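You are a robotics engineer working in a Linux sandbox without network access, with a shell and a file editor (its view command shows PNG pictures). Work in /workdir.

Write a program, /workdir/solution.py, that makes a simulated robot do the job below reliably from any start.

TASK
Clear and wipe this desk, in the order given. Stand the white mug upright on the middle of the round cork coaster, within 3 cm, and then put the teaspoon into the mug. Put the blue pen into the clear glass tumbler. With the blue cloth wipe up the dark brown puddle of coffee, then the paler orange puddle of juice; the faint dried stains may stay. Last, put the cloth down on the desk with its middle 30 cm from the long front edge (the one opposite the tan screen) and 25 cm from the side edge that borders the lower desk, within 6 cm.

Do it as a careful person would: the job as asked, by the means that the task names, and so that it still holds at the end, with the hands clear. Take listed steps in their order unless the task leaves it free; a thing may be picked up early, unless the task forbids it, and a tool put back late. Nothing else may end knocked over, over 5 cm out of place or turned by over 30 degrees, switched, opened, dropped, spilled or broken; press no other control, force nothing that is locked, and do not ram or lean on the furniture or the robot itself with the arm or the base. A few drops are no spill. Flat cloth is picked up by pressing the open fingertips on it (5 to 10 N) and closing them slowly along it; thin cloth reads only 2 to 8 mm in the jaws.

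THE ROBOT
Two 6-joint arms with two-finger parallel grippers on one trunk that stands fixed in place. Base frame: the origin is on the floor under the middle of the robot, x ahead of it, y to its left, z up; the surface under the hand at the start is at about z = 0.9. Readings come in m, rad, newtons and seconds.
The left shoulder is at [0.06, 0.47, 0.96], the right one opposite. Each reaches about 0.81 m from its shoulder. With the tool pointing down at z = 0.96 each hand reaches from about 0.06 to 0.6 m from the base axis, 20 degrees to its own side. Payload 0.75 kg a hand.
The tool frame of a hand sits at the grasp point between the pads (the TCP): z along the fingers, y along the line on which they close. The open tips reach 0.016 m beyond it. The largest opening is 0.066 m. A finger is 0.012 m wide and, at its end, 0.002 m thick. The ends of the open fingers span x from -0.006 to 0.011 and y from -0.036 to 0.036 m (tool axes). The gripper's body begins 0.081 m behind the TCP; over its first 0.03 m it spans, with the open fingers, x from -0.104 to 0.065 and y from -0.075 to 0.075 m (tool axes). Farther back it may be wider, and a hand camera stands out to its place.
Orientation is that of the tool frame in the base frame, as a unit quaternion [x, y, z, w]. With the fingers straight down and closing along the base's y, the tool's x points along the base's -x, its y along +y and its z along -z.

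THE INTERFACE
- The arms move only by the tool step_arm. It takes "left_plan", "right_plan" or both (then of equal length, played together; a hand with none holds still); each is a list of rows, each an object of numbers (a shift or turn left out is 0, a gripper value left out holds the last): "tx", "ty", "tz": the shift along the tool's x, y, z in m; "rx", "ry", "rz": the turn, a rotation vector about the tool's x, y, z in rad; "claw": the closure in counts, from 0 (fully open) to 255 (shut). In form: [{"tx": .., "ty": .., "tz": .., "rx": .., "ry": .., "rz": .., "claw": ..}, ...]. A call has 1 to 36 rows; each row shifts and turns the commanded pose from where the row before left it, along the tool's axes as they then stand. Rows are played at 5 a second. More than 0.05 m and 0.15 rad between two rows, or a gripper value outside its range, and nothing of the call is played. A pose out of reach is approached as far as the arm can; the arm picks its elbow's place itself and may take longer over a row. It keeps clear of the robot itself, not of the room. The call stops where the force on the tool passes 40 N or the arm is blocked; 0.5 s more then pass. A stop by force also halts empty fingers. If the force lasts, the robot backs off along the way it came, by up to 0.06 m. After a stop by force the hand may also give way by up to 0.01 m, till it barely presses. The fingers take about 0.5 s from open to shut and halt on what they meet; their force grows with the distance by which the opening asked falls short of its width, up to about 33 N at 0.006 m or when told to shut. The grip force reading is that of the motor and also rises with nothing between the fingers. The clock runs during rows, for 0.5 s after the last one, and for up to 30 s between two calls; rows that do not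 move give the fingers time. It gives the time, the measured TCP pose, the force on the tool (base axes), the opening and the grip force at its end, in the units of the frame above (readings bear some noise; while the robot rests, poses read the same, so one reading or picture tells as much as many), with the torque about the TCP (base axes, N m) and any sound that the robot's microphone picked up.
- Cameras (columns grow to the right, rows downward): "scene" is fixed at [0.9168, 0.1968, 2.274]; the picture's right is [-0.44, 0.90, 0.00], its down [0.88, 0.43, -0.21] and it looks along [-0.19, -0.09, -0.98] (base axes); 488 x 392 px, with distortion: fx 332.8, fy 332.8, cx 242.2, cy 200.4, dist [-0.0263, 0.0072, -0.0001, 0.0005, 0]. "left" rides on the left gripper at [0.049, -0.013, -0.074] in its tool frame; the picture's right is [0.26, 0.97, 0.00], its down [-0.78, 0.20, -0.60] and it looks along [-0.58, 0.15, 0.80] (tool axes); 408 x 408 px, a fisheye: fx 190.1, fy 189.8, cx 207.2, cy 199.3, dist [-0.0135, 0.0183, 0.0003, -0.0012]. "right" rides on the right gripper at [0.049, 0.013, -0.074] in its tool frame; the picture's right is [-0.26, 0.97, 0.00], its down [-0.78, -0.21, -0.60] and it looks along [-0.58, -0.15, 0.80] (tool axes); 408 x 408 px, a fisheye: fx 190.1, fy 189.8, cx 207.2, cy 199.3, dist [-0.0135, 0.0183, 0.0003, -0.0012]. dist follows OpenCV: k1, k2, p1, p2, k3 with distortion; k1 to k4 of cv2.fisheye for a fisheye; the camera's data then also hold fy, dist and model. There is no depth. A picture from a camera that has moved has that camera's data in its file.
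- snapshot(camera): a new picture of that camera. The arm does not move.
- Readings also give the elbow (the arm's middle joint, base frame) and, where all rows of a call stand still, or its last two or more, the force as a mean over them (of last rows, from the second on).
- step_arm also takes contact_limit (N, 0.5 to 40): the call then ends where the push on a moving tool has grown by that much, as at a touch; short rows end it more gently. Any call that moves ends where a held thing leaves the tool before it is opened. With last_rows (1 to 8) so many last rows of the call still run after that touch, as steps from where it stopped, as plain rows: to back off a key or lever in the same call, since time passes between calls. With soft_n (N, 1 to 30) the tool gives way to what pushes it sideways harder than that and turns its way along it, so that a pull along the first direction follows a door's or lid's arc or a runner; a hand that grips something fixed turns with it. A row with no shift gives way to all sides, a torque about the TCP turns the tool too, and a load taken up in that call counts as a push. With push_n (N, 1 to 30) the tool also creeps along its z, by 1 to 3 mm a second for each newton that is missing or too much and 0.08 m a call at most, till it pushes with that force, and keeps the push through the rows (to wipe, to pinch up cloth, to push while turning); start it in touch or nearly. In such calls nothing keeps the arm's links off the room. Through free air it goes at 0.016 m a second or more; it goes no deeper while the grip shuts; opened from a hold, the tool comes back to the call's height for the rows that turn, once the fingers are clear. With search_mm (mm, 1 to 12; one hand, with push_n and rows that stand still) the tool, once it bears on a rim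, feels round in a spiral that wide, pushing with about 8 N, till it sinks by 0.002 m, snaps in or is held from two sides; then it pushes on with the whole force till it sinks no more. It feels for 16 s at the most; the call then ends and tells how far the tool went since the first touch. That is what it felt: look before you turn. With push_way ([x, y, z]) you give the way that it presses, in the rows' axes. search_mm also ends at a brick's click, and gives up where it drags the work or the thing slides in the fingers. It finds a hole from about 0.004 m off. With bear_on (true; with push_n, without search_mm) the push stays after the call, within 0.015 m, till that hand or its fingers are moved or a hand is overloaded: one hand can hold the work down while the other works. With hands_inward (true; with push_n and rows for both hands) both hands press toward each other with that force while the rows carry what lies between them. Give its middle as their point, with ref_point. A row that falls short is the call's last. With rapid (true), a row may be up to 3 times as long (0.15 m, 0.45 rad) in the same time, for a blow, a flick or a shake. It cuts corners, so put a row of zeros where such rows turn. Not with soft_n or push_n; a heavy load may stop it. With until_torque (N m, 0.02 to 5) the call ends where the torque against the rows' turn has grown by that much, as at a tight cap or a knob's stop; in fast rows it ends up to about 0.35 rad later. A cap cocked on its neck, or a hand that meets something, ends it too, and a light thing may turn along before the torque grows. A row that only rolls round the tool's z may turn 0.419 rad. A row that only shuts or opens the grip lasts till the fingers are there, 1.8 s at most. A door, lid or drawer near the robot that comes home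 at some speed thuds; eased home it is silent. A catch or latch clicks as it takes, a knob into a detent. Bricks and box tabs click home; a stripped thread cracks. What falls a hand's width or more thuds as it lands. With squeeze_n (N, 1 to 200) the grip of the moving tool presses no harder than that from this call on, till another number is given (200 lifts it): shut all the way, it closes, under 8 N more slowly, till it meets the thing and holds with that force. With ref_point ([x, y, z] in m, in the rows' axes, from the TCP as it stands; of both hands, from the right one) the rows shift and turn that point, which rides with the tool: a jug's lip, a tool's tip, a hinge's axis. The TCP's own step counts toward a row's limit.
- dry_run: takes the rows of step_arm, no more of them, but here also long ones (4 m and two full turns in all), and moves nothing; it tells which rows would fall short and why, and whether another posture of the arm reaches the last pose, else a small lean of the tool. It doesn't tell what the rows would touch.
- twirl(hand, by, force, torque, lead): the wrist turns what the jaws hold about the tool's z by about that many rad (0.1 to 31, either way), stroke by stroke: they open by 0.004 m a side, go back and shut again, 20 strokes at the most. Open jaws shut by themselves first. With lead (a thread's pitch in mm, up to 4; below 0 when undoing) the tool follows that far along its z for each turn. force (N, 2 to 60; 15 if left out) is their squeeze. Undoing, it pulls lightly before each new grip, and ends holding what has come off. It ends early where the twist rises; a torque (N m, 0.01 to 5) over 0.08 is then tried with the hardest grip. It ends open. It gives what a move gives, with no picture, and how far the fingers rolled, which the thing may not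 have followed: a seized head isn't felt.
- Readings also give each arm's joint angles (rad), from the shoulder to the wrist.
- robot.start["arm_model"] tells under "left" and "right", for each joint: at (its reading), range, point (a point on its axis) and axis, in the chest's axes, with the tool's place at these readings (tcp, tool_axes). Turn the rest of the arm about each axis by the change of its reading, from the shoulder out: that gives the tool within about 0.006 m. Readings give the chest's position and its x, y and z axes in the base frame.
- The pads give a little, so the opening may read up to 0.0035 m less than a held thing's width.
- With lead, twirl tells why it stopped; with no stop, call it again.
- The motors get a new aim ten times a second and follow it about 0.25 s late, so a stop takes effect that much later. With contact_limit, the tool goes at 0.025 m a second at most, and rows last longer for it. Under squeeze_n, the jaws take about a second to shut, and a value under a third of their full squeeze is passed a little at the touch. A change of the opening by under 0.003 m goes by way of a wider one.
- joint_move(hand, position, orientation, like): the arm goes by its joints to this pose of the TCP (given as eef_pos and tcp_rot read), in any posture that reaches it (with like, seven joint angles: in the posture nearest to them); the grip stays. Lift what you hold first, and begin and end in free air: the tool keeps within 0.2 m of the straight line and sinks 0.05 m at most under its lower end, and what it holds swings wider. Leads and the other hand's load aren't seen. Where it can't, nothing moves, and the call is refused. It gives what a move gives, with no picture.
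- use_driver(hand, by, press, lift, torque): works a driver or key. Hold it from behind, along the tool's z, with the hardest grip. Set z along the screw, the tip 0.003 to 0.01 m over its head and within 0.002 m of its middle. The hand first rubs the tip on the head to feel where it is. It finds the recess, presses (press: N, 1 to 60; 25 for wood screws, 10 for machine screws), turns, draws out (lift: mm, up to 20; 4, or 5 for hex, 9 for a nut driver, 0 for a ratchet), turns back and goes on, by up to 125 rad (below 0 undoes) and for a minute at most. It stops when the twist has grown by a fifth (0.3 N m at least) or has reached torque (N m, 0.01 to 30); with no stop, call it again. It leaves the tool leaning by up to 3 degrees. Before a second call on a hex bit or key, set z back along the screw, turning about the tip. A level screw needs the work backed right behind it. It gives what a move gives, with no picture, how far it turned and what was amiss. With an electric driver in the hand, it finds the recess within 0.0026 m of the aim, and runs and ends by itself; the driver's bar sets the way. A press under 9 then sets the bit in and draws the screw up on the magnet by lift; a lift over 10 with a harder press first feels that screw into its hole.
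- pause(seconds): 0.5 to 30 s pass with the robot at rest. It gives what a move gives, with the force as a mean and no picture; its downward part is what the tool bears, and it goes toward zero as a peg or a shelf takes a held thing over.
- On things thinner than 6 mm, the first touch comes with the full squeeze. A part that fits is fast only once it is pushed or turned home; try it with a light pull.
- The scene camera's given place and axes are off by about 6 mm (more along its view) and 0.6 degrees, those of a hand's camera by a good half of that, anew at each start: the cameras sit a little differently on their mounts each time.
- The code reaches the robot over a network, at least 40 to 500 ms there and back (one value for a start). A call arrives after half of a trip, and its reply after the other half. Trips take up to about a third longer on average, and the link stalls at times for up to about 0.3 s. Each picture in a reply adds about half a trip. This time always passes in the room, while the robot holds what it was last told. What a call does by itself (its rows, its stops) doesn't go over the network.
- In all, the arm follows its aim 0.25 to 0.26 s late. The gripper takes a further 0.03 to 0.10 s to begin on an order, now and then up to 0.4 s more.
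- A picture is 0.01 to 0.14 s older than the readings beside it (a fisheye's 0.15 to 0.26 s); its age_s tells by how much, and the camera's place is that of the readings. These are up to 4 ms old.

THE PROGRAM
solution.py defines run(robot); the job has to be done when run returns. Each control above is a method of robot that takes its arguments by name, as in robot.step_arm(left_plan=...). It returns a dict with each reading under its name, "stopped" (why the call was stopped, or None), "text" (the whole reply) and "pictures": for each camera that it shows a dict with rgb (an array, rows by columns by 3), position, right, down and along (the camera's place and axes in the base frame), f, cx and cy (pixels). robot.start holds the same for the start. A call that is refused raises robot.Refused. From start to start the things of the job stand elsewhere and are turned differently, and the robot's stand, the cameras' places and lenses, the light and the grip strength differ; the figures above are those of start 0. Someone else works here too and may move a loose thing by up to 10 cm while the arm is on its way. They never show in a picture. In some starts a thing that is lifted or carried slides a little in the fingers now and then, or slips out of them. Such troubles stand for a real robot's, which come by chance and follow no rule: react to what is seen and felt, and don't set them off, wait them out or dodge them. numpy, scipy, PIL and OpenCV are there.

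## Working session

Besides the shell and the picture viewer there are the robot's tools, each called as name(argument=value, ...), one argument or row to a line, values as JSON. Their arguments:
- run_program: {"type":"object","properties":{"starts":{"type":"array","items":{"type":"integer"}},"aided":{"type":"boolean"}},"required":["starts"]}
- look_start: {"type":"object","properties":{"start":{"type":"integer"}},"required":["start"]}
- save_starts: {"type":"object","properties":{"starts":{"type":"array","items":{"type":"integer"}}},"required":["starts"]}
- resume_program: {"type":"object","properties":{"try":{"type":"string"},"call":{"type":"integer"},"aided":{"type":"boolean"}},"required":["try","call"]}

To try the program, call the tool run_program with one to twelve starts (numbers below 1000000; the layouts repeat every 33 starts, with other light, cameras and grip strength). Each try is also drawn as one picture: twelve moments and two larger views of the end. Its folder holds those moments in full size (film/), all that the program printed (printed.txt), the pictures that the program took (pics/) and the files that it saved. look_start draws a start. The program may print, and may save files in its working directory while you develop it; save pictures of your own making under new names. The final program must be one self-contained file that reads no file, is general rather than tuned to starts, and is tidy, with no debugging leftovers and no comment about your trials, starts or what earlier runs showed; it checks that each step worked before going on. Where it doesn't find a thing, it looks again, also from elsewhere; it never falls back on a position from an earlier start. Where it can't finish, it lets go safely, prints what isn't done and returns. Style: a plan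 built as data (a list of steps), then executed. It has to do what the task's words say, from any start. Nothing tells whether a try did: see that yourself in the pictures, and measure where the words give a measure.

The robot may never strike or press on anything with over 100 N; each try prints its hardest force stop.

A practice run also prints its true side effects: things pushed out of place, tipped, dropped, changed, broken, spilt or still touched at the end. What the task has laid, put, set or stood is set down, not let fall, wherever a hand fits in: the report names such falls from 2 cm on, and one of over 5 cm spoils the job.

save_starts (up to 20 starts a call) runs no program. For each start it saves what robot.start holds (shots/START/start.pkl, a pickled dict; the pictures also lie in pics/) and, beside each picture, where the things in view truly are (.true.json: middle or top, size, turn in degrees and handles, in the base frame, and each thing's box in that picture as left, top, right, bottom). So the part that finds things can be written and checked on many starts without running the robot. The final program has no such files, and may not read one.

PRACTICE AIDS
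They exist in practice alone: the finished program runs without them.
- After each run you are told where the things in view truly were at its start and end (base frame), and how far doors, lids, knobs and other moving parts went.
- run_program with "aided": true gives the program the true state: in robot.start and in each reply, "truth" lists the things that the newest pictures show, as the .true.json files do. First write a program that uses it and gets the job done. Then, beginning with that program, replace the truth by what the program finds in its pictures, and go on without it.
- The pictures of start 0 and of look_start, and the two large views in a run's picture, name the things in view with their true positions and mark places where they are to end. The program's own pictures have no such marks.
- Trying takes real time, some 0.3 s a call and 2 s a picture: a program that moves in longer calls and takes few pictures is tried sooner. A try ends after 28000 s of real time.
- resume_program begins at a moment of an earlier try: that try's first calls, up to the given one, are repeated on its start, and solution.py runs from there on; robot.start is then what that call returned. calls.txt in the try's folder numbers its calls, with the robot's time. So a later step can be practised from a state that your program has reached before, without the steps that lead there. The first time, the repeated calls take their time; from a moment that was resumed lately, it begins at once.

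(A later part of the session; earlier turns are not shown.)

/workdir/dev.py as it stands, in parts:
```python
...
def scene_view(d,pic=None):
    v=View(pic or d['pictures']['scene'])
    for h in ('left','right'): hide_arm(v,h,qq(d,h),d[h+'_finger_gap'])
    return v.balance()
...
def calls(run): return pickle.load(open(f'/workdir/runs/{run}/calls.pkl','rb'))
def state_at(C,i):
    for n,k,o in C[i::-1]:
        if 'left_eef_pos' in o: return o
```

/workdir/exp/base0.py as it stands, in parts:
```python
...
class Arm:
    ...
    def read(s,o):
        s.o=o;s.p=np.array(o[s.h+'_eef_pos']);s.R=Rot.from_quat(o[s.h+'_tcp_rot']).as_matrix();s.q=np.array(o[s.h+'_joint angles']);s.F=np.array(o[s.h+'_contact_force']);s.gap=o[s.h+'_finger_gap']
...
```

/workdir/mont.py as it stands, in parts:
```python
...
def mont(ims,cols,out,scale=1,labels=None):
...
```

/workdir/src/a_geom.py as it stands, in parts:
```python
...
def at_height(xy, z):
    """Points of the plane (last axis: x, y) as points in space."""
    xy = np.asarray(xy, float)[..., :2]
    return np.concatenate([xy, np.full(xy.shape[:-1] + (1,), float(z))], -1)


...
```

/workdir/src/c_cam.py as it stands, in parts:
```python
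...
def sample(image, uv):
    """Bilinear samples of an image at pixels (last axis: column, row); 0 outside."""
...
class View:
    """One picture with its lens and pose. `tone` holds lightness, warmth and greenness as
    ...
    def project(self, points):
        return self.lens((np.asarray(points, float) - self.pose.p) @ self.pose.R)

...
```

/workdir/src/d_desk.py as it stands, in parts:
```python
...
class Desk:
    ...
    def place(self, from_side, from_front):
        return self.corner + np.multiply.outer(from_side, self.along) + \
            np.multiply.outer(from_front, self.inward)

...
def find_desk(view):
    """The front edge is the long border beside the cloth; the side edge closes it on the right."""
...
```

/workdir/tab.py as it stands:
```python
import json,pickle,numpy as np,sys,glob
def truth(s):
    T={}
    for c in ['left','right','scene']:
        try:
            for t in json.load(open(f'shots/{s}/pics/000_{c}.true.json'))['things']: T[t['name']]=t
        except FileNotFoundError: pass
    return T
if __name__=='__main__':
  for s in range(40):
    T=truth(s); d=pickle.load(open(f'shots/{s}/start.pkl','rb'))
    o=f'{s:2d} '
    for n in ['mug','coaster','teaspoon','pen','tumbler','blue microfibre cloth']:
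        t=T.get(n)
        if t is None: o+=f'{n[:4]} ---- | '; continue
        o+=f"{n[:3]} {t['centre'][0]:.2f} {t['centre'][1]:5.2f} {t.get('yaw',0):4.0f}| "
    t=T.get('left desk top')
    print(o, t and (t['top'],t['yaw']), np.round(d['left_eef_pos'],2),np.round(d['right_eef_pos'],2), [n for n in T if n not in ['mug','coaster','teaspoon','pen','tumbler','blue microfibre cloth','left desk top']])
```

```bash
cd /workdir && cat exp/common.py exp/recorder.py exp/e2.py exp/e5.py dev.py
```

```text
import time as _time
_w0=_time.time()
NAMES={'mug':'mug','coaster':'coaster','spoon':'teaspoon','pen':'pen','tumbler':'tumbler','cloth':'blue microfibre cloth'}
def cmp(cell,T):
    o=''
    for k,n in NAMES.items():
        if k in cell.things and n in T:
            c=np.array(T[n]['centre'][:2])-(0.019*heading(np.radians(T[n]['yaw'])) if k=='mug' else 0)
            o+=f' {k} {np.round((cell.things[k].xy-c)*1e3,1)}'
        else: o+=f' {k} --'
    log(o)
def tr(*names):
    for k in names:
        t=REC.truth.get(NAMES[k])
        if t: log('     TRUE',k,{a:b for a,b in t.items() if a not in('name','box','handles')})
_f0=Arm.follow
def _fol(s,path,*a,**k):
    _f0(s,path,*a,**k);log('  #',len(REC.calls)-1,'t',REC.t,'w',int(_time.time()-_w0),s.side,'p',s.pose.p,'err',np.round((s.pose.p-forward(s.side,s.aim).p)*1e3,1),'dq',np.round((s.q-s.aim)*1e3),s.rising*1,'F',s.force,'gap',s.gap)
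Arm.follow=_fol
_g0=Arm.grip
def _grip(s,*a,**k):
    _g0(s,*a,**k);log('  #',len(REC.calls)-1,'t',REC.t,'w',int(_time.time()-_w0),s.side,'grip',a,'p',s.pose.p,'gap',s.gap)
Arm.grip=_grip
def prepare(robot,sides=('right','left')):
    cell=Cell(robot)
    cell.scene=cell.scene_view(robot.start['pictures']['scene']);cell.map_scene()
    for a in cell.arms.values(): a.fall_in_step()
    cell.park()
    cell.scene=cell.scene_view();cell.map_scene();cmp(cell,robot.truth)
    for s in sides:
        a=cell.arms[s]
        log('miss',cell.calibrate(a),len(cell.calibration.sightings),np.degrees(a.offsets));cmp(cell,robot.truth)
        cell.park(a)
    log('X',cell.calibration.x.round(6).tolist())
    return cell
def resumed(robot,X):
    st=dict(robot.pause(seconds=0.5));st['pictures']={c:robot.snapshot(camera=c)['pictures'][c] for c in ('scene','left','right')}
    robot.start=st;cell=Cell(robot);cell.calibration.x=np.array(X)
    for side,arm in cell.arms.items():
        arm.offsets,arm.mount=cell.calibration.x[cell.calibration.slot[side]][:6],cell.calibration.mount(side,cell.calibration.x)
        arm.fall_in_step()
    cell.scene=cell.scene_view(st['pictures']['scene']);cell.map_scene();log(cell.desk)
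    return cell
import pickle as _pk, traceback as _tb, builtins as _bi
np.set_printoptions(precision=4,suppress=True,linewidth=220)
_f=[None]
def log(*a):
    if _f[0] is None: _f[0]=open('log.txt','w')
    _bi.print(*a,file=_f[0],flush=True)
class _Rec:
    def __init__(s,r): s.r=r;s.start=r.start;s.Refused=r.Refused;s.calls=[('start',{},r.start)];s.truth={t['name']:t for t in r.start.get('truth',[])};s.t=0
    def __getattr__(s,n):
        def f(**k):
            o=getattr(s.r,n)(**k);s.calls.append((n,k,o));s.t=o.get('t',s.t)
            for t in o.get('truth') or []: s.truth[t['name']]=t
            if o.get('stopped'): log('  !! call',len(s.calls)-1,n,o['stopped'])
            return o
        return f
_run=run
def run(robot):
    global REC
    REC=r=_Rec(robot)
    try: _run(r)
    except Exception: log(_tb.format_exc());_bi.print(_tb.format_exc()[-800:])
    finally: _pk.dump(r.calls,open('calls.pkl','wb'))
def shot(cell,arm,*n,scene=True):
    cell.hand_view(arm)
    if scene: cell.scene_view()
    tr(*n)
def run(robot):
    cell=prepare(robot);F=cell.things
    g=plan_mug(cell.room('mug'),F['mug'],F['coaster']);arm=cell.arms[g.side];log('MUG',g.cost)
    cell.travel(arm,joints_for(g.side,backed_off(g.grasp)),g.gap);shot(cell,arm,'mug')
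    arm.glide(g.grasp,0.06);arm.settle(g.grasp);shot(cell,arm,'mug',scene=False)
    arm.grip(0,4);shot(cell,arm,'mug',scene=False)
    up=g.grasp.moved(0.03*UP);arm.glide(up,0.05);arm.settle(up,0.003);shot(cell,arm,'mug',scene=False)
    arm.glide(g.delivery[0],0.08);arm.settle(g.delivery[0]);shot(cell,arm,'mug','coaster')
    log('touch',arm.touch(g.delivery[1]));shot(cell,arm,'mug',scene=False)
    arm.grip(MUG_GAP,4);arm.glide(backed_off(g.delivery[1]),0.06);shot(cell,arm,'mug','coaster')
    M=g.delivery[1]@g.held;F['mug']=Thing(M.p[:2],bearing(M.R[:,0]))
    for k,cup in (('spoon','mug'),('pen','tumbler')):
      for _ in range(2):
        g,direct=plan_stick(cell.room(k),F[k],F[cup],k=='pen',free_spots(cell.desk,F,k));log('PLAN',k,g.side,g.cost,direct)
        if cell.arms[g.side] is not arm: cell.park(arm)
        arm=cell.arms[g.side]
        cell.travel(arm,joints_for(g.side,backed_off(g.grasp)),g.gap);shot(cell,arm,k)
        near=g.grasp.moved(0.012*UP);arm.glide(near,0.06);arm.settle(near)
        log('touch',arm.touch(g.grasp));shot(cell,arm,k,scene=False)
        arm.grip(0,4);shot(cell,arm,k,scene=False)
        arm.glide(backed_off(g.grasp),0.06);shot(cell,arm,k)
        load=g.held.apply(STICK_LOAD);log('expect',(arm.pose@g.held).p)
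        cell.travel(arm,joints_for(g.side,g.delivery[0]),load=load,without=(k,),speed=0.15);arm.settle(g.delivery[0]);shot(cell,arm,k,cup);log('expect',(arm.pose@g.held).p)
        way=unit(g.delivery[1].p-g.delivery[0].p)
        arm.glide(g.delivery[1].moved(-0.012*way),0.05);log('touch',arm.touch(g.delivery[1],way));shot(cell,arm,k,cup);log('expect',(arm.pose@g.held).p)
        arm.grip(0.03,4);shot(cell,arm,k,scene=False)
        arm.glide(backed_off(g.delivery[1],0.05,0.02) if direct else backed_off(g.delivery[1]),0.06);shot(cell,arm,k,cup)
        if direct: F.pop(k);F[cup].filled=True;break
        L=g.delivery[-1]@g.held;F[k]=Thing(L.p[:2],bearing(L.R[:,0]))
    cell.park();cell.scene_view()
def shot(cell,arm,*n,scene=True):
    v=cell.hand_view(arm)
    if scene: cell.scene_view()
    tr(*n);return v
def run(robot):
    log('W0',_w0)
    cell=prepare(robot,('right',));F=cell.things
    g=plan_mug(cell.room('mug'),F['mug'],F['coaster']);arm=cell.arms[g.side];log('MUG',g.cost)
    cell.travel(arm,joints_for(g.side,backed_off(g.grasp)),g.gap);shot(cell,arm,'mug',scene=False)
    arm.glide(g.grasp,0.06)
    arm.grip(0,4);tr('mug')
    up=g.grasp.moved(0.035*UP);arm.glide(up,0.05);tr('mug')
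    arm.glide(g.delivery[0].moved(0.005*UP),0.08);shot(cell,arm,'mug','coaster',scene=False)
    log('touch',arm.touch(g.delivery[1]))
    arm.grip(MUG_GAP,4);arm.glide(backed_off(g.delivery[1]),0.06);shot(cell,arm,'mug','coaster',scene=False)
    M=g.delivery[1]@g.held;F['mug']=Thing(M.p[:2],bearing(M.R[:,0]))
    c=F['cloth'];log(c.xy,c.angle,c.area,F['coffee'].xy,F['juice'].xy)
    a=c.angle if abs(wrap(c.angle-0.4))<np.pi/2 else c.angle+np.pi
    G=Pose(at_height(c.xy,DESK_Z+TIP),tool_axes(a))
    cell.travel(arm,joints_for('right',G.moved(0.07*UP)),FULL_GAP)
    arm.glide(G.moved(0.025*UP),0.05);log(arm.touch(G.moved(0.015*UP)))
    arm.grip(0,10);shot(cell,arm,'cloth',scene=False);P=arm.pose
    arm.glide(P.moved(0.06*UP),0.05)
    S=SHOULDER['right'][:2]
    a2=bearing(F['coffee'].xy-F['juice'].xy)-np.pi/2
    for name in ('coffee','juice'):
        w=F[name];r=norm(w.xy-S);b=bearing(w.xy-S)
        def at(dr,ds,z): return Pose(at_height(S+(r+dr)*heading(b+ds/r),z),tool_axes(a2+ds/r))
        for dr in (0,0.015,-0.015) if name=='coffee' else (0,):
            arm.glide(at(dr,-0.035,P.p[2]+0.06),0.12)
            arm.glide(at(dr,-0.035,P.p[2]+0.015),0.05);log(arm.touch(at(dr,-0.035,P.p[2]+0.005)));z=forward('right',arm.aim).p[2]
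            arm.follow([joints_for('right',at(dr,s,z)) for s in np.linspace(-0.035,0.035,8)],0.05,free=False)
            shot(cell,arm,'cloth',scene=False)
            arm.glide(at(dr,0.035,P.p[2]+0.07),0.08)
            arm.glide(Pose(at_height(cell.desk.place(0.2,0.27),1.03),tool_axes(a2)),0.15);shot(cell,arm,'cloth')
    Gl=Pose(at_height(cell.desk.place(0.25,0.3),P.p[2]+0.005),tool_axes(a2))
    arm.glide(Gl.moved(0.07*UP));arm.glide(Gl,0.05);arm.grip(FULL_GAP,6);tr('cloth');arm.glide(Gl.moved(0.09*UP),0.06);shot(cell,arm,'cloth',scene=False)
    cell.park();cell.scene_view();tr('cloth')
import glob,pickle,json,sys,time
src=''.join(open(f).read() for f in sorted(glob.glob('/workdir/src/*.py')))
exec(compile(src,'solution','exec'))
np.set_printoptions(precision=4,suppress=True,linewidth=200)
from mont import mont
from tab import truth
def start(s): return pickle.load(open(f'/workdir/shots/{s}/start.pkl','rb'))
def tone_img(t):
    return np.clip(np.dstack([128+t[...,0]*160-t[...,1]*300,128+t[...,0]*160+t[...,2]*300,128+t[...,0]*160+t[...,1]*300]),0,255).astype(np.uint8)
def true_desk(s):
    t=truth(s)['left desk top'];u=-heading(np.radians(t['yaw']));n=-leftward(u)
    return np.array(t['top'][:2])-0.6*u-0.52*n,u,n
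ALL=sorted(int(p.split('/')[-1]) for p in glob.glob('/workdir/shots/*'))
def rd(d,h): return Pose(np.array(d[h+'_eef_pos']),Rotation.from_quat(d[h+'_tcp_rot']).as_matrix())
def qq(d,h): return np.delete(d[h+'_joint angles'],2)
def scene_view(d,pic=None):
    v=View(pic or d['pictures']['scene'])
    for h in ('left','right'): hide_arm(v,h,qq(d,h),d[h+'_finger_gap'])
    return v.balance()
def draw(v,F,scale=4,crop=None,tone=False):
    im=cv2.resize(tone_img(v.tone) if tone else np.clip(v.rgb[...,::-1]*1.25,0,255).astype(np.uint8),None,fx=scale,fy=scale,interpolation=cv2.INTER_CUBIC)
    im[cv2.resize(v.seen.astype(np.uint8),im.shape[1::-1],interpolation=cv2.INTER_NEAREST)==0,2]=90
    def pl(P,closed=False,col=(0,255,0)): cv2.polylines(im,[((v.project(P)+0.5)*scale-0.5).round().astype(np.int32)],closed,col,1)
    for k,t in F.items():
        if k in('mug','tumbler'):
            z=DESK_Z+(MUG_HEIGHT if k=='mug' else GLASS_HEIGHT);pl(at_height(t.xy+0.039*circle(40),z),True)
            if k=='mug': pl(at_height([t.xy+r*heading(t.angle) for r in (0.04,0.078)],0.975))
        elif k in('pen','spoon'):
            a,b=t.ends();pl(at_height(np.linspace(a,b,8),0.905));pl(at_height(b+0.004*circle(8),0.905),True,(0,0,255))
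        elif len(t.outline): pl(at_height(t.outline,0.902),True)
    if crop is not None:
        c=(v.project(crop[0])*scale).astype(int);r=crop[1]*scale;im=np.pad(im,((r,r),(r,r),(0,0)))[c[1]:c[1]+2*r,c[0]:c[0]+2*r]
    return np.ascontiguousarray(im)

def calls(run): return pickle.load(open(f'/workdir/runs/{run}/calls.pkl','rb'))
def state_at(C,i):
    for n,k,o in C[i::-1]:
        if 'left_eef_pos' in o: return o
```

```bash
cd /workdir && ls runs; ls runs/012_start27 runs/012_start27/pics; cat runs/012_start27/printed.txt | tail -20; tail -50 runs/012_start27/log.txt | cut -c1-200; cat mont.py; nproc; free -g
```

```text
003_start0
004_start0
004_start1
004_start27
007_start0
008_start0
009_start0
010_start0
011_start0
012_start0
012_start1
012_start27
runs/012_start27:
calls.pkl
calls.txt
film
film.png
log.txt
pics
printed.txt
solution.py

runs/012_start27/pics:
000_left.json
000_left.png
000_right.json
000_right.png
000_scene.json
000_scene.png
006_scene.json
006_scene.png
008_right.json
008_right.png
011_right.json
011_right.png
014_right.json
014_right.png
016_right.json
016_right.png
019_right.json
019_right.png
021_right.json
021_right.png
025_right.json
025_right.png
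032_right.json
032_right.png
038_right.json
038_right.png
047_right.json
047_right.png
058_right.json
058_right.png
062_right.json
062_right.png
063_scene.json
063_scene.png
073_right.json
073_right.png
076_right.json
076_right.png
077_scene.json
077_scene.png
085_right.json
085_right.png
089_right.json
089_right.png
090_scene.json
090_scene.png
098_right.json
098_right.png
102_right.json
102_right.png
103_scene.json
103_scene.png
109_right.json
109_right.png
111_scene.json
111_scene.png
  # 43 t 83.2 w 304 right p [ 0.3419 -0.2028  0.9311] err [0.8 0.4 6.6] dq [ -1. -15.  -2.   0.   1.   5.] [0 1 1 0 0 1] F [ 1.1  2.9 15.8] gap 0.0138
  # 44 t 84.0 w 312 right p [ 0.3421 -0.2027  0.9297] err [1.  0.6 9.3] dq [ -1. -21.  -4.   0.   5.   6.] [0 1 1 0 0 1] F [ 1.1  3.3 19.7] gap 0.0138
True
  # 45 t 86.4 w 344 right p [ 0.2977 -0.1616  0.9284] err [ 9.1 -4.5  8. ] dq [-17. -19.  -2. -18.  -2.  19.] [1 1 1 0 0 1] F [ 0.7 -9.9 12.2] gap 0.0138
     TRUE cloth {'centre': [0.294, -0.164, 0.914], 'corners': [[0.364, -0.234, 0.901], [0.309, -0.077, 0.911], [0.221, -0.109, 0.911], [0.272, -0.254, 0.911]], 'top_z': 0.941, 'own_corners': [[0.301, 
  # 47 t 88.7 w 377 right p [ 0.2876 -0.1569  0.9977] err [-1.   0.2  0.3] dq [ 1. -4.  4.  3. -4.  3.] [1 0 0 1 1 0] F [-0.4 -2.1 -9.2] gap 0.0139
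  # 48 t 91.2 w 404 right p [ 0.4349 -0.2849  1.0308] err [0.  0.8 0.8] dq [ 2. -2. -0.  0. -2. -3.] [0 1 0 0 1 0] F [-15.6  -6.9  -8.8] gap 0.0139
     TRUE cloth {'centre': [0.429, -0.288, 1.003], 'corners': [[0.484, -0.358, 0.963], [0.448, -0.204, 0.997], [0.362, -0.235, 0.999], [0.395, -0.366, 0.972]], 'top_z': 1.039, 'own_corners': [[0.412, 
  # 51 t 93.8 w 433 right p [ 0.3515 -0.1932  0.9866] err [-0.5 -0.2 -0.8] dq [ 3. -1.  4. -6. -2. 10.] [1 1 1 0 0 1] F [3.8 3.3 5.9] gap 0.0139
  # 52 t 95.8 w 459 right p [ 0.3518 -0.1923  0.9433] err [-0.2  0.6  0.9] dq [ 3.  0. -4. -4.  4. -2.] [0 1 1 1 0 0] F [1.9 2.8 6.5] gap 0.0138
  # 53 t 96.8 w 474 right p [ 0.3533 -0.1919  0.9352] err [1.3 1.  2.7] dq [ 1. -2. -7. -4.  3. -2.] [0 1 1 1 0 0] F [2.9 2.8 9.8] gap 0.0138
  # 54 t 97.7 w 487 right p [ 0.3534 -0.1914  0.9332] err [1.4 1.6 4.8] dq [ 1. -7. -7. -2.  2. -2.] [0 1 1 1 0 0] F [ 3.1  4.7 12.9] gap 0.0138
  # 55 t 98.5 w 499 right p [ 0.3536 -0.1907  0.931 ] err [1.6 2.3 6.6] dq [  1. -10. -10.   0.   3.  -2.] [0 1 1 1 0 0] F [ 1.9  3.7 15.9] gap 0.0138
  # 56 t 99.4 w 510 right p [ 0.3537 -0.1906  0.9299] err [1.7 2.4 9.5] dq [  1. -15. -13.   0.   8.  -2.] [0 1 1 1 0 0] F [ 0.2  2.8 19.4] gap 0.0138
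True
  # 57 t 102.0 w 544 right p [ 0.3091 -0.1486  0.9286] err [11.7 -3.6  8.2] dq [-20. -15.  -8. -18.  -6.   6.] [1 1 1 1 0 0] F [10.6  1.2 17.9] gap 0.0138
     TRUE cloth {'centre': [0.306, -0.152, 0.914], 'corners': [[0.373, -0.225, 0.901], [0.321, -0.065, 0.91], [0.233, -0.098, 0.91], [0.281, -0.242, 0.911]], 'top_z': 0.941, 'own_corners': [[0.312, -0
  # 59 t 104.3 w 577 right p [ 0.2987 -0.1456  0.9949] err [ 1.2 -0.6 -2.6] dq [-3.  5.  1.  0. -2.  5.] [1 0 0 1 1 0] F [ 0.4 -1.9 -9.7] gap 0.0139
  # 60 t 106.7 w 605 right p [ 0.4326 -0.2868  1.0312] err [-2.4 -1.1  1.2] dq [ -1. -11.  11.   3.  -2.   1.] [0 1 0 1 1 0] F [-15.6  -7.9  -8.2] gap 0.0139
     TRUE cloth {'centre': [0.427, -0.29, 1.003], 'corners': [[0.481, -0.359, 0.963], [0.447, -0.206, 0.996], [0.361, -0.237, 0.998], [0.392, -0.369, 0.975]], 'top_z': 1.039, 'own_corners': [[0.412, -
  # 63 t 109.3 w 635 right p [ 0.3305 -0.2139  0.9865] err [ 0.3 -0.3 -0.9] dq [-2.  4. -2.  1.  3. -4.] [1 0 1 0 0 1] F [12.6 11.9  3.2] gap 0.0139
  # 64 t 111.3 w 655 right p [ 0.3303 -0.2128  0.94  ] err [ 0.1  0.8 -2.5] dq [ 1.  8. -2.  0. -0.  3.] [1 1 1 0 0 1] F [2.9 1.9 7.2] gap 0.0139
  # 65 t 112.4 w 668 right p [ 0.3298 -0.2133  0.9347] err [-0.4  0.3  2.2] dq [ 3. -4. -3. -4.  6. 10.] [1 1 1 0 0 1] F [ 1.4  2.5 10.5] gap 0.0138
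  # 66 t 113.2 w 679 right p [ 0.3293 -0.2127  0.9313] err [-0.9  0.9  2.8] dq [ 5. -5. -3. -4.  6. 12.] [1 1 1 0 0 1] F [ 1.6  1.7 14. ] gap 0.0138
  # 67 t 114.0 w 689 right p [ 0.3299 -0.2121  0.9304] err [-0.3  1.5  6. ] dq [  5. -11.  -8.  -4.  10.  12.] [1 1 1 0 0 1] F [-0.7  0.3 18.4] gap 0.0138
True
  # 68 t 116.5 w 715 right p [ 0.29   -0.1727  0.9294] err [10.2 -3.5  5. ] dq [-17. -11.  -4. -21.  -9.  22.] [1 1 1 0 0 1] F [ 9.3 -1.7 16.2] gap 0.0139
     TRUE cloth {'centre': [0.287, -0.176, 0.914], 'corners': [[0.353, -0.25, 0.901], [0.304, -0.089, 0.91], [0.217, -0.12, 0.907], [0.261, -0.267, 0.912]], 'top_z': 0.941, 'own_corners': [[0.292, -0.
  # 70 t 118.7 w 742 right p [ 0.2806 -0.1682  1.    ] err [0.9 1.  2.5] dq [ 1. -3. -4. -2. -1.  6.] [1 0 0 1 1 0] F [ 0.   0.2 -9.9] gap 0.0139
  # 71 t 121.2 w 771 right p [ 0.4348 -0.2852  1.0308] err [-0.1  0.5  0.8] dq [-0.  0. -3.  3.  3. -6.] [0 1 0 1 1 0] F [-16.7  -7.4  -9.4] gap 0.0139
     TRUE cloth {'centre': [0.429, -0.289, 1.004], 'corners': [[0.483, -0.359, 0.964], [0.448, -0.205, 0.996], [0.364, -0.236, 0.997], [0.394, -0.368, 0.976]], 'top_z': 1.04, 'own_corners': [[0.414, -
  # 74 t 124.7 w 824 right p [ 0.217  -0.2554  0.9862] err [-0.8 -0.8 -1.2] dq [ 5. -2.  6. -6. -3.  5.] [1 0 1 0 0 1] F [8.5 9.9 3.6] gap 0.0139
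  # 75 t 126.7 w 856 right p [ 0.2185 -0.2545  0.9422] err [ 0.7  0.1 -0.2] dq [-2.  0.  0.  0. -3. -7.] [0 1 1 1 0 0] F [-0.2  2.7  7.7] gap 0.0139
  # 76 t 127.7 w 873 right p [ 0.2189 -0.254   0.9346] err [1.1 0.6 2.2] dq [-2. -5. -3.  0. -0. -7.] [0 1 1 1 0 0] F [ 0.3  1.6 11. ] gap 0.0138
  # 77 t 128.5 w 883 right p [ 0.2187 -0.2531  0.9309] err [0.9 1.5 2.5] dq [-0. -6. -3.  1. -2. -7.] [0 1 1 1 0 0] F [ 1.1  1.8 14. ] gap 0.0138
  # 78 t 129.4 w 896 right p [ 0.2191 -0.2526  0.9298] err [1.2 2.  5.4] dq [ -0. -13.  -8.   1.   3.  -7.] [0 1 1 1 0 0] F [ 1.3  0.8 18.7] gap 0.0138
True
  # 79 t 132.2 w 938 right p [ 0.1646 -0.2215  0.9291] err [ 8.  -0.4  4.6] dq [-21. -13.  -5. -11.  -3.  -3.] [1 1 1 1 0 0] F [ 4.6 -7.9 12.9] gap 0.0138
     TRUE cloth {'centre': [0.162, -0.225, 0.913], 'corners': [[0.232, -0.295, 0.901], [0.175, -0.139, 0.907], [0.094, -0.178, 0.891], [0.144, -0.318, 0.904]], 'top_z': 0.94, 'own_corners': [[0.17, -0
  # 81 t 134.4 w 972 right p [ 0.1567 -0.2202  0.9992] err [0.1 0.8 1.7] dq [-0.  1. -7.  1.  6.  4.] [1 0 0 1 1 0] F [-0.2 -2.2 -8.6] gap 0.0139
  # 82 t 137.4 w 1010 right p [ 0.4356 -0.2835  1.0283] err [ 0.7  2.3 -1.7] dq [ 2.  9. -7.  5.  3.  4.] [0 1 0 1 1 0] F [-15.3  -7.3  -7.8] gap 0.0139
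     TRUE cloth {'centre': [0.43, -0.287, 1.001], 'corners': [[0.492, -0.338, 0.986], [0.451, -0.203, 0.993], [0.367, -0.236, 0.989], [0.394, -0.363, 0.971]], 'top_z': 1.037, 'own_corners': [[0.415, -
  # 85 t 139.7 w 1038 right p [ 0.4907 -0.2709  1.0019] err [-0.8  0.8 -0.6] dq [ 2.  2. -2.  1.  4.  4.] [0 1 0 0 1 0] F [-19.8  -8.2  -7.4] gap 0.0139
  # 86 t 142.1 w 1070 right p [ 0.4921 -0.2721  0.9385] err [ 0.6 -0.3  6.1] dq [ -1. -11.  -3.   0.   4.  -1.] [0 1 1 0 0 0] F [4.3 3.1 8.1] gap 0.0138
  # 87 t 144.9 w 1097 right grip (0.066, 6) p [ 0.4921 -0.2725  0.9343] gap 0.066
     TRUE cloth {'centre': [0.486, -0.272, 0.919], 'corners': [[0.531, -0.357, 0.901], [0.509, -0.184, 0.907], [0.421, -0.211, 0.908], [0.441, -0.351, 0.915]], 'top_z': 0.947, 'own_corners': [[0.466, 
  # 88 t 147.6 w 1105 right p [ 0.4929 -0.2721  1.0202] err [ 1.4 -0.4 -2.2] dq [-1.  5. -0. -2. -4. -8.] [0 0 0 0 1 0] F [-2.2 -1.5 -9.6] gap 0.066
     TRUE cloth {'centre': [0.486, -0.272, 0.919], 'corners': [[0.531, -0.357, 0.901], [0.509, -0.184, 0.907], [0.421, -0.211, 0.908], [0.441, -0.351, 0.915]], 'top_z': 0.947, 'own_corners': [[0.466, 
  # 90 t 151.4 w 1112 right p [ 0.22   -0.4012  1.2254] err [-2.2  0.3  0.3] dq [13. -6.  2. -7.  2. 11.] [0 0 1 0 1 0] F [ 7.4  2.6 11.1] gap 0.066
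     TRUE cloth {'centre': [0.486, -0.272, 0.919], 'corners': [[0.531, -0.357, 0.901], [0.509, -0.184, 0.907], [0.421, -0.211, 0.908], [0.441, -0.351, 0.915]], 'top_z': 0.947, 'own_corners': [[0.466, 
import sys,cv2,numpy as np
def mont(ims,cols,out,scale=1,labels=None):
    ims=[cv2.resize(i,None,fx=scale,fy=scale,interpolation=cv2.INTER_CUBIC if scale>1 else cv2.INTER_AREA) if scale!=1 else i.copy() for i in ims]
    h=max(i.shape[0] for i in ims);w=max(i.shape[1] for i in ims)
    rows=(len(ims)+cols-1)//cols
    M=np.zeros((rows*h,cols*w,3),np.uint8)
    for k,i in enumerate(ims):
        if labels: cv2.putText(i,str(labels[k]),(4,16),cv2.FONT_HERSHEY_SIMPLEX,0.55,(0,255,255),1,cv2.LINE_AA)
        M[k//cols*h:k//cols*h+i.shape[0],k%cols*w:k%cols*w+i.shape[1]]=i
    cv2.imwrite(out,M)
if __name__=='__main__':
    out=sys.argv[1];cols=int(sys.argv[2]);scale=float(sys.argv[3]);fs=sys.argv[4:]
    mont([cv2.imread(f) for f in fs],cols,out,scale,[f[-26:] for f in fs])
2
               total        used        free      shared  buff/cache   available
Mem:               3           0           3           0           0           3
Swap:              0           0           0
```

```bash
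cd /workdir && cat > exp/t.py <<'E'
exec(open('/workdir/dev.py').read())
ims=[];lab=[]
for run in ('012_start27','012_start1'):
    fs=sorted(glob.glob(f'runs/{run}/pics/*scene.png'))
    C=calls(run)
    v=scene_view(C[0][2]);desk=find_desk(v)
    for f in fs[1:]:
        im=cv2.imread(f)
        P=at_height(desk.place(*np.meshgrid(np.arange(-0.06,0.42,0.0015),np.arange(0.42,-0.06,-0.0015))),0.9)
        ims.append(np.clip(sample(im,v.project(P))*1.2,0,255).astype(np.uint8));lab.append(run[-7:]+f[-14:-10])
mont(ims,6,'v/a.png',1,lab)
E
python exp/t.py
```

```text
(no output)
```

View /workdir/v/a.png

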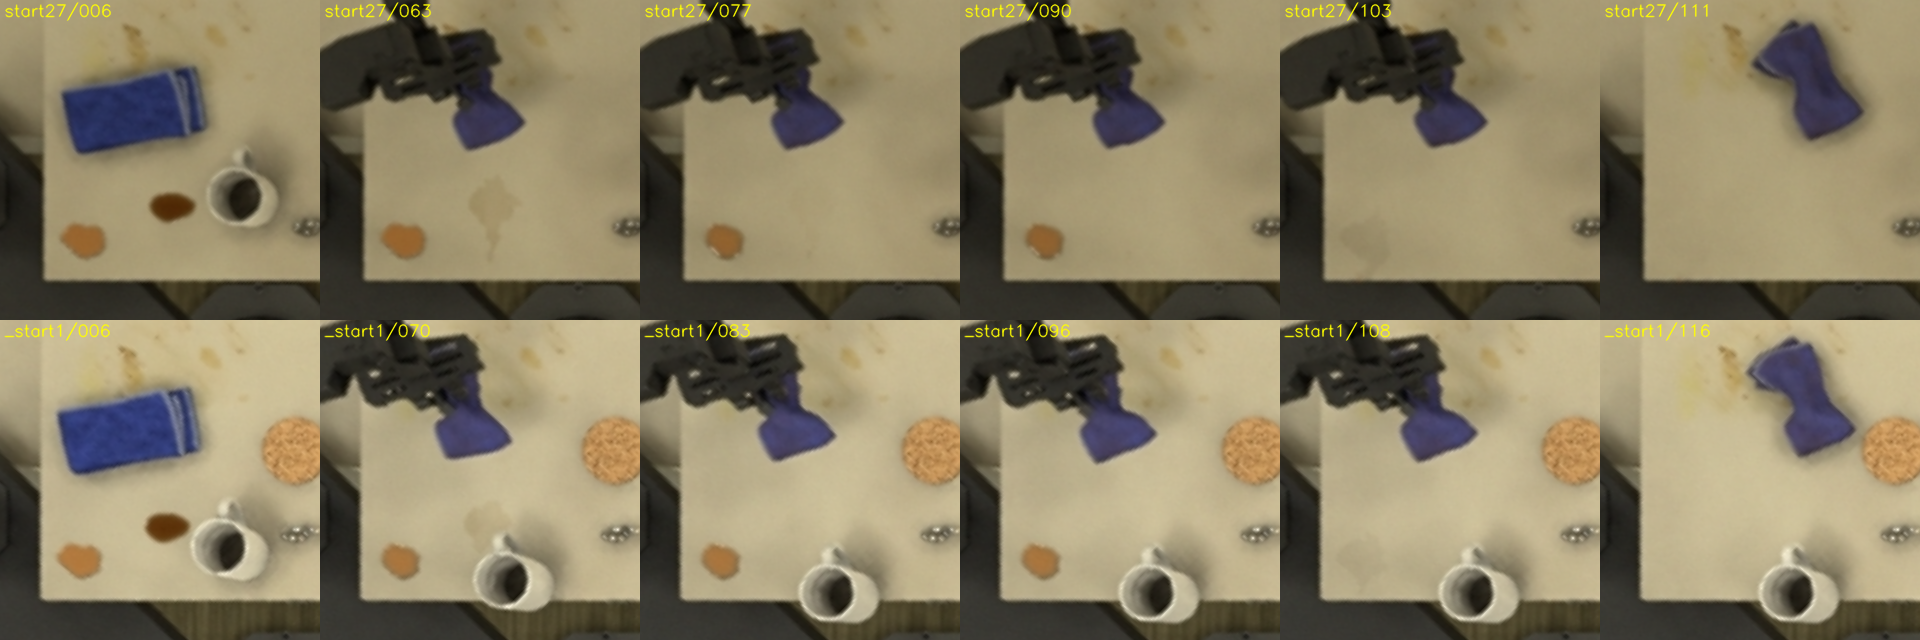

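```bash
cd /workdir && cat > exp/t.py <<'E'
exec(open('/workdir/dev.py').read())
ims=[];lab=[]
for run in ('008_start0','009_start0','011_start0','012_start1','012_start27'):
    C=calls(run)
    v=scene_view(C[0][2]) if 'pictures' in C[0][2] and 'scene' in C[0][2]['pictures'] else v
    desk=find_desk(v);t=0;got=[]
    for i,(n,k,o) in enumerate(C):
        t=o.get('t',t)
        if 'scene' in (o.get('pictures') or {}): got.append((t,o['pictures']['scene']['rgb']))
    print(run,[round(g[0]) for g in got])
    for j in np.linspace(0,len(got)-1,8).astype(int):
        t,im=got[j]
        P=at_height(desk.place(*np.meshgrid(np.arange(0,0.25,0.0011),np.arange(0.17,0,-0.0011))),0.9)
        ims.append(np.clip(sample(np.ascontiguousarray(np.array(im)[...,::-1]),v.project(P))*1.2,0,255).astype(np.uint8));lab.append(run[:3]+f' t{t:.0f}')
mont(ims,8,'v/a.png',1,lab)
C=calls('012_start27')
for i in (0,62,76,len(C)-1):
    o=C[i][2]
    print(i,[ (t['name'],{a:b for a,b in t.items() if a not in('name','box')}) for t in o.get('truth',[]) if 'pud' in t['name'] or 'coffee' in t['name'] or 'juice' in t['name'] or 'spill' in t['name']], [t['name'] for t in o.get('truth',[])])
E
python exp/t.py
```

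```text
008_start0 [0, 8]
009_start0 [0, 8, 92, 116, 125, 134, 149, 160, 168, 176, 193]
011_start0 [205, 238, 246, 260, 269, 296, 299, 302]
012_start1 [0, 8, 114, 132, 151, 170, 192]
012_start27 [0, 8, 91, 107, 121, 137, 151]
0 [] ['mug', 'coaster', 'teaspoon', 'pen', 'tumbler', 'blue microfibre cloth', 'left desk top']
62 [] ['mug', 'coaster', 'teaspoon', 'pen', 'tumbler', 'blue microfibre cloth', 'left desk top']
76 [] ['mug', 'coaster', 'teaspoon', 'pen', 'tumbler', 'blue microfibre cloth', 'left desk top']
91 [] ['mug', 'coaster', 'teaspoon', 'pen', 'tumbler', 'blue microfibre cloth', 'left desk top']
```

View /workdir/v/a.png

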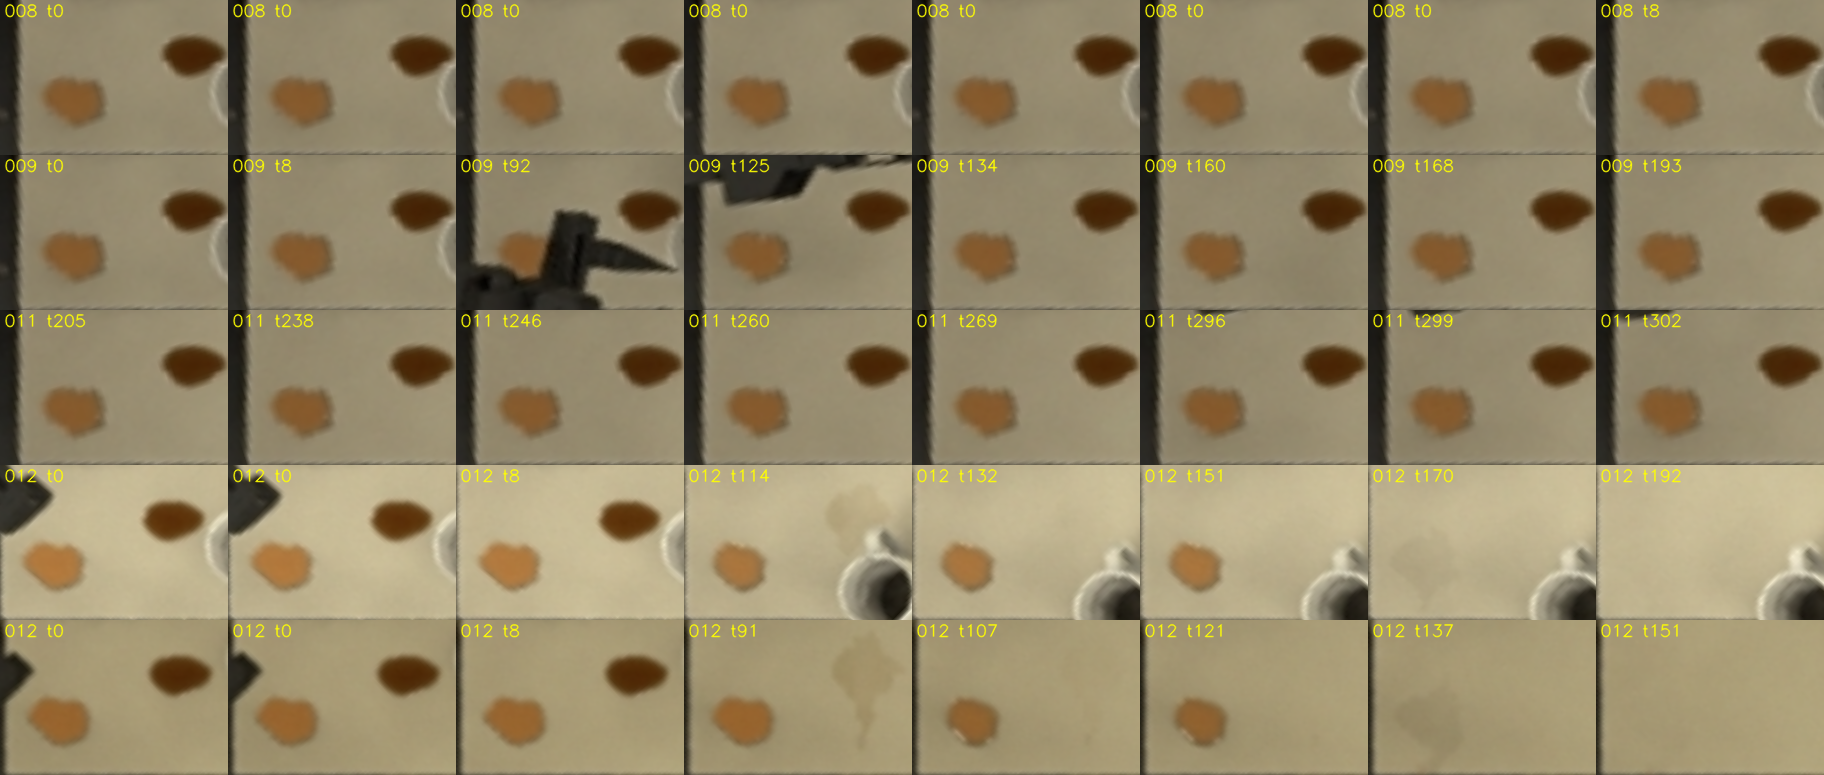

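```bash
cd /workdir && cat > exp/t.py <<'E'
exec(open('/workdir/dev.py').read())
C=calls('012_start1');last=None
for i,(n,k,o) in enumerate(C[:40]):
    for t in o.get('truth') or []:
        if t['name']=='mug' and t['centre']!=last: print(i,n,o.get('t'),t['centre'],state_at(C,i)['right_eef_pos']);last=t['centre']
ims=[];lab=[]
for run in ('009_start0','011_start0'):
    C=calls(run);t=0
    for i,(n,k,o) in enumerate(C):
        t=o.get('t',t)
        if t<110: continue
        for c,p in (o.get('pictures') or {}).items():
            im=np.ascontiguousarray(np.array(p['rgb'])[...,::-1])
            if c=='scene':
                v=View(p);uv=v.project([0.45,0.05,0.95]).astype(int);im=cv2.resize(im[uv[1]-68:uv[1]+68,uv[0]-68:uv[0]+68],None,fx=3,fy=3,interpolation=cv2.INTER_CUBIC)
            if (run=='009_start0' and 114<t<170) or (run=='011_start0' and t>255): ims.append(np.clip(im*1.2,0,255).astype(np.uint8));lab.append(f'{run[:3]} {i} t{t:.0f}')
print(len(ims))
mont(ims,7,'v/a.png',0.68,lab)
E
python exp/t.py
```

```text
0 start 0.0 [0.377, -0.083, 0.947] [0.2997, -0.1892, 1.1824]
19 step_arm 45.8 [0.32, -0.103, 0.947] [0.3266, -0.0576, 1.0503]
22 step_arm 51.5 [0.315, -0.109, 0.947] [0.3361, -0.0459, 0.984]
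27
```

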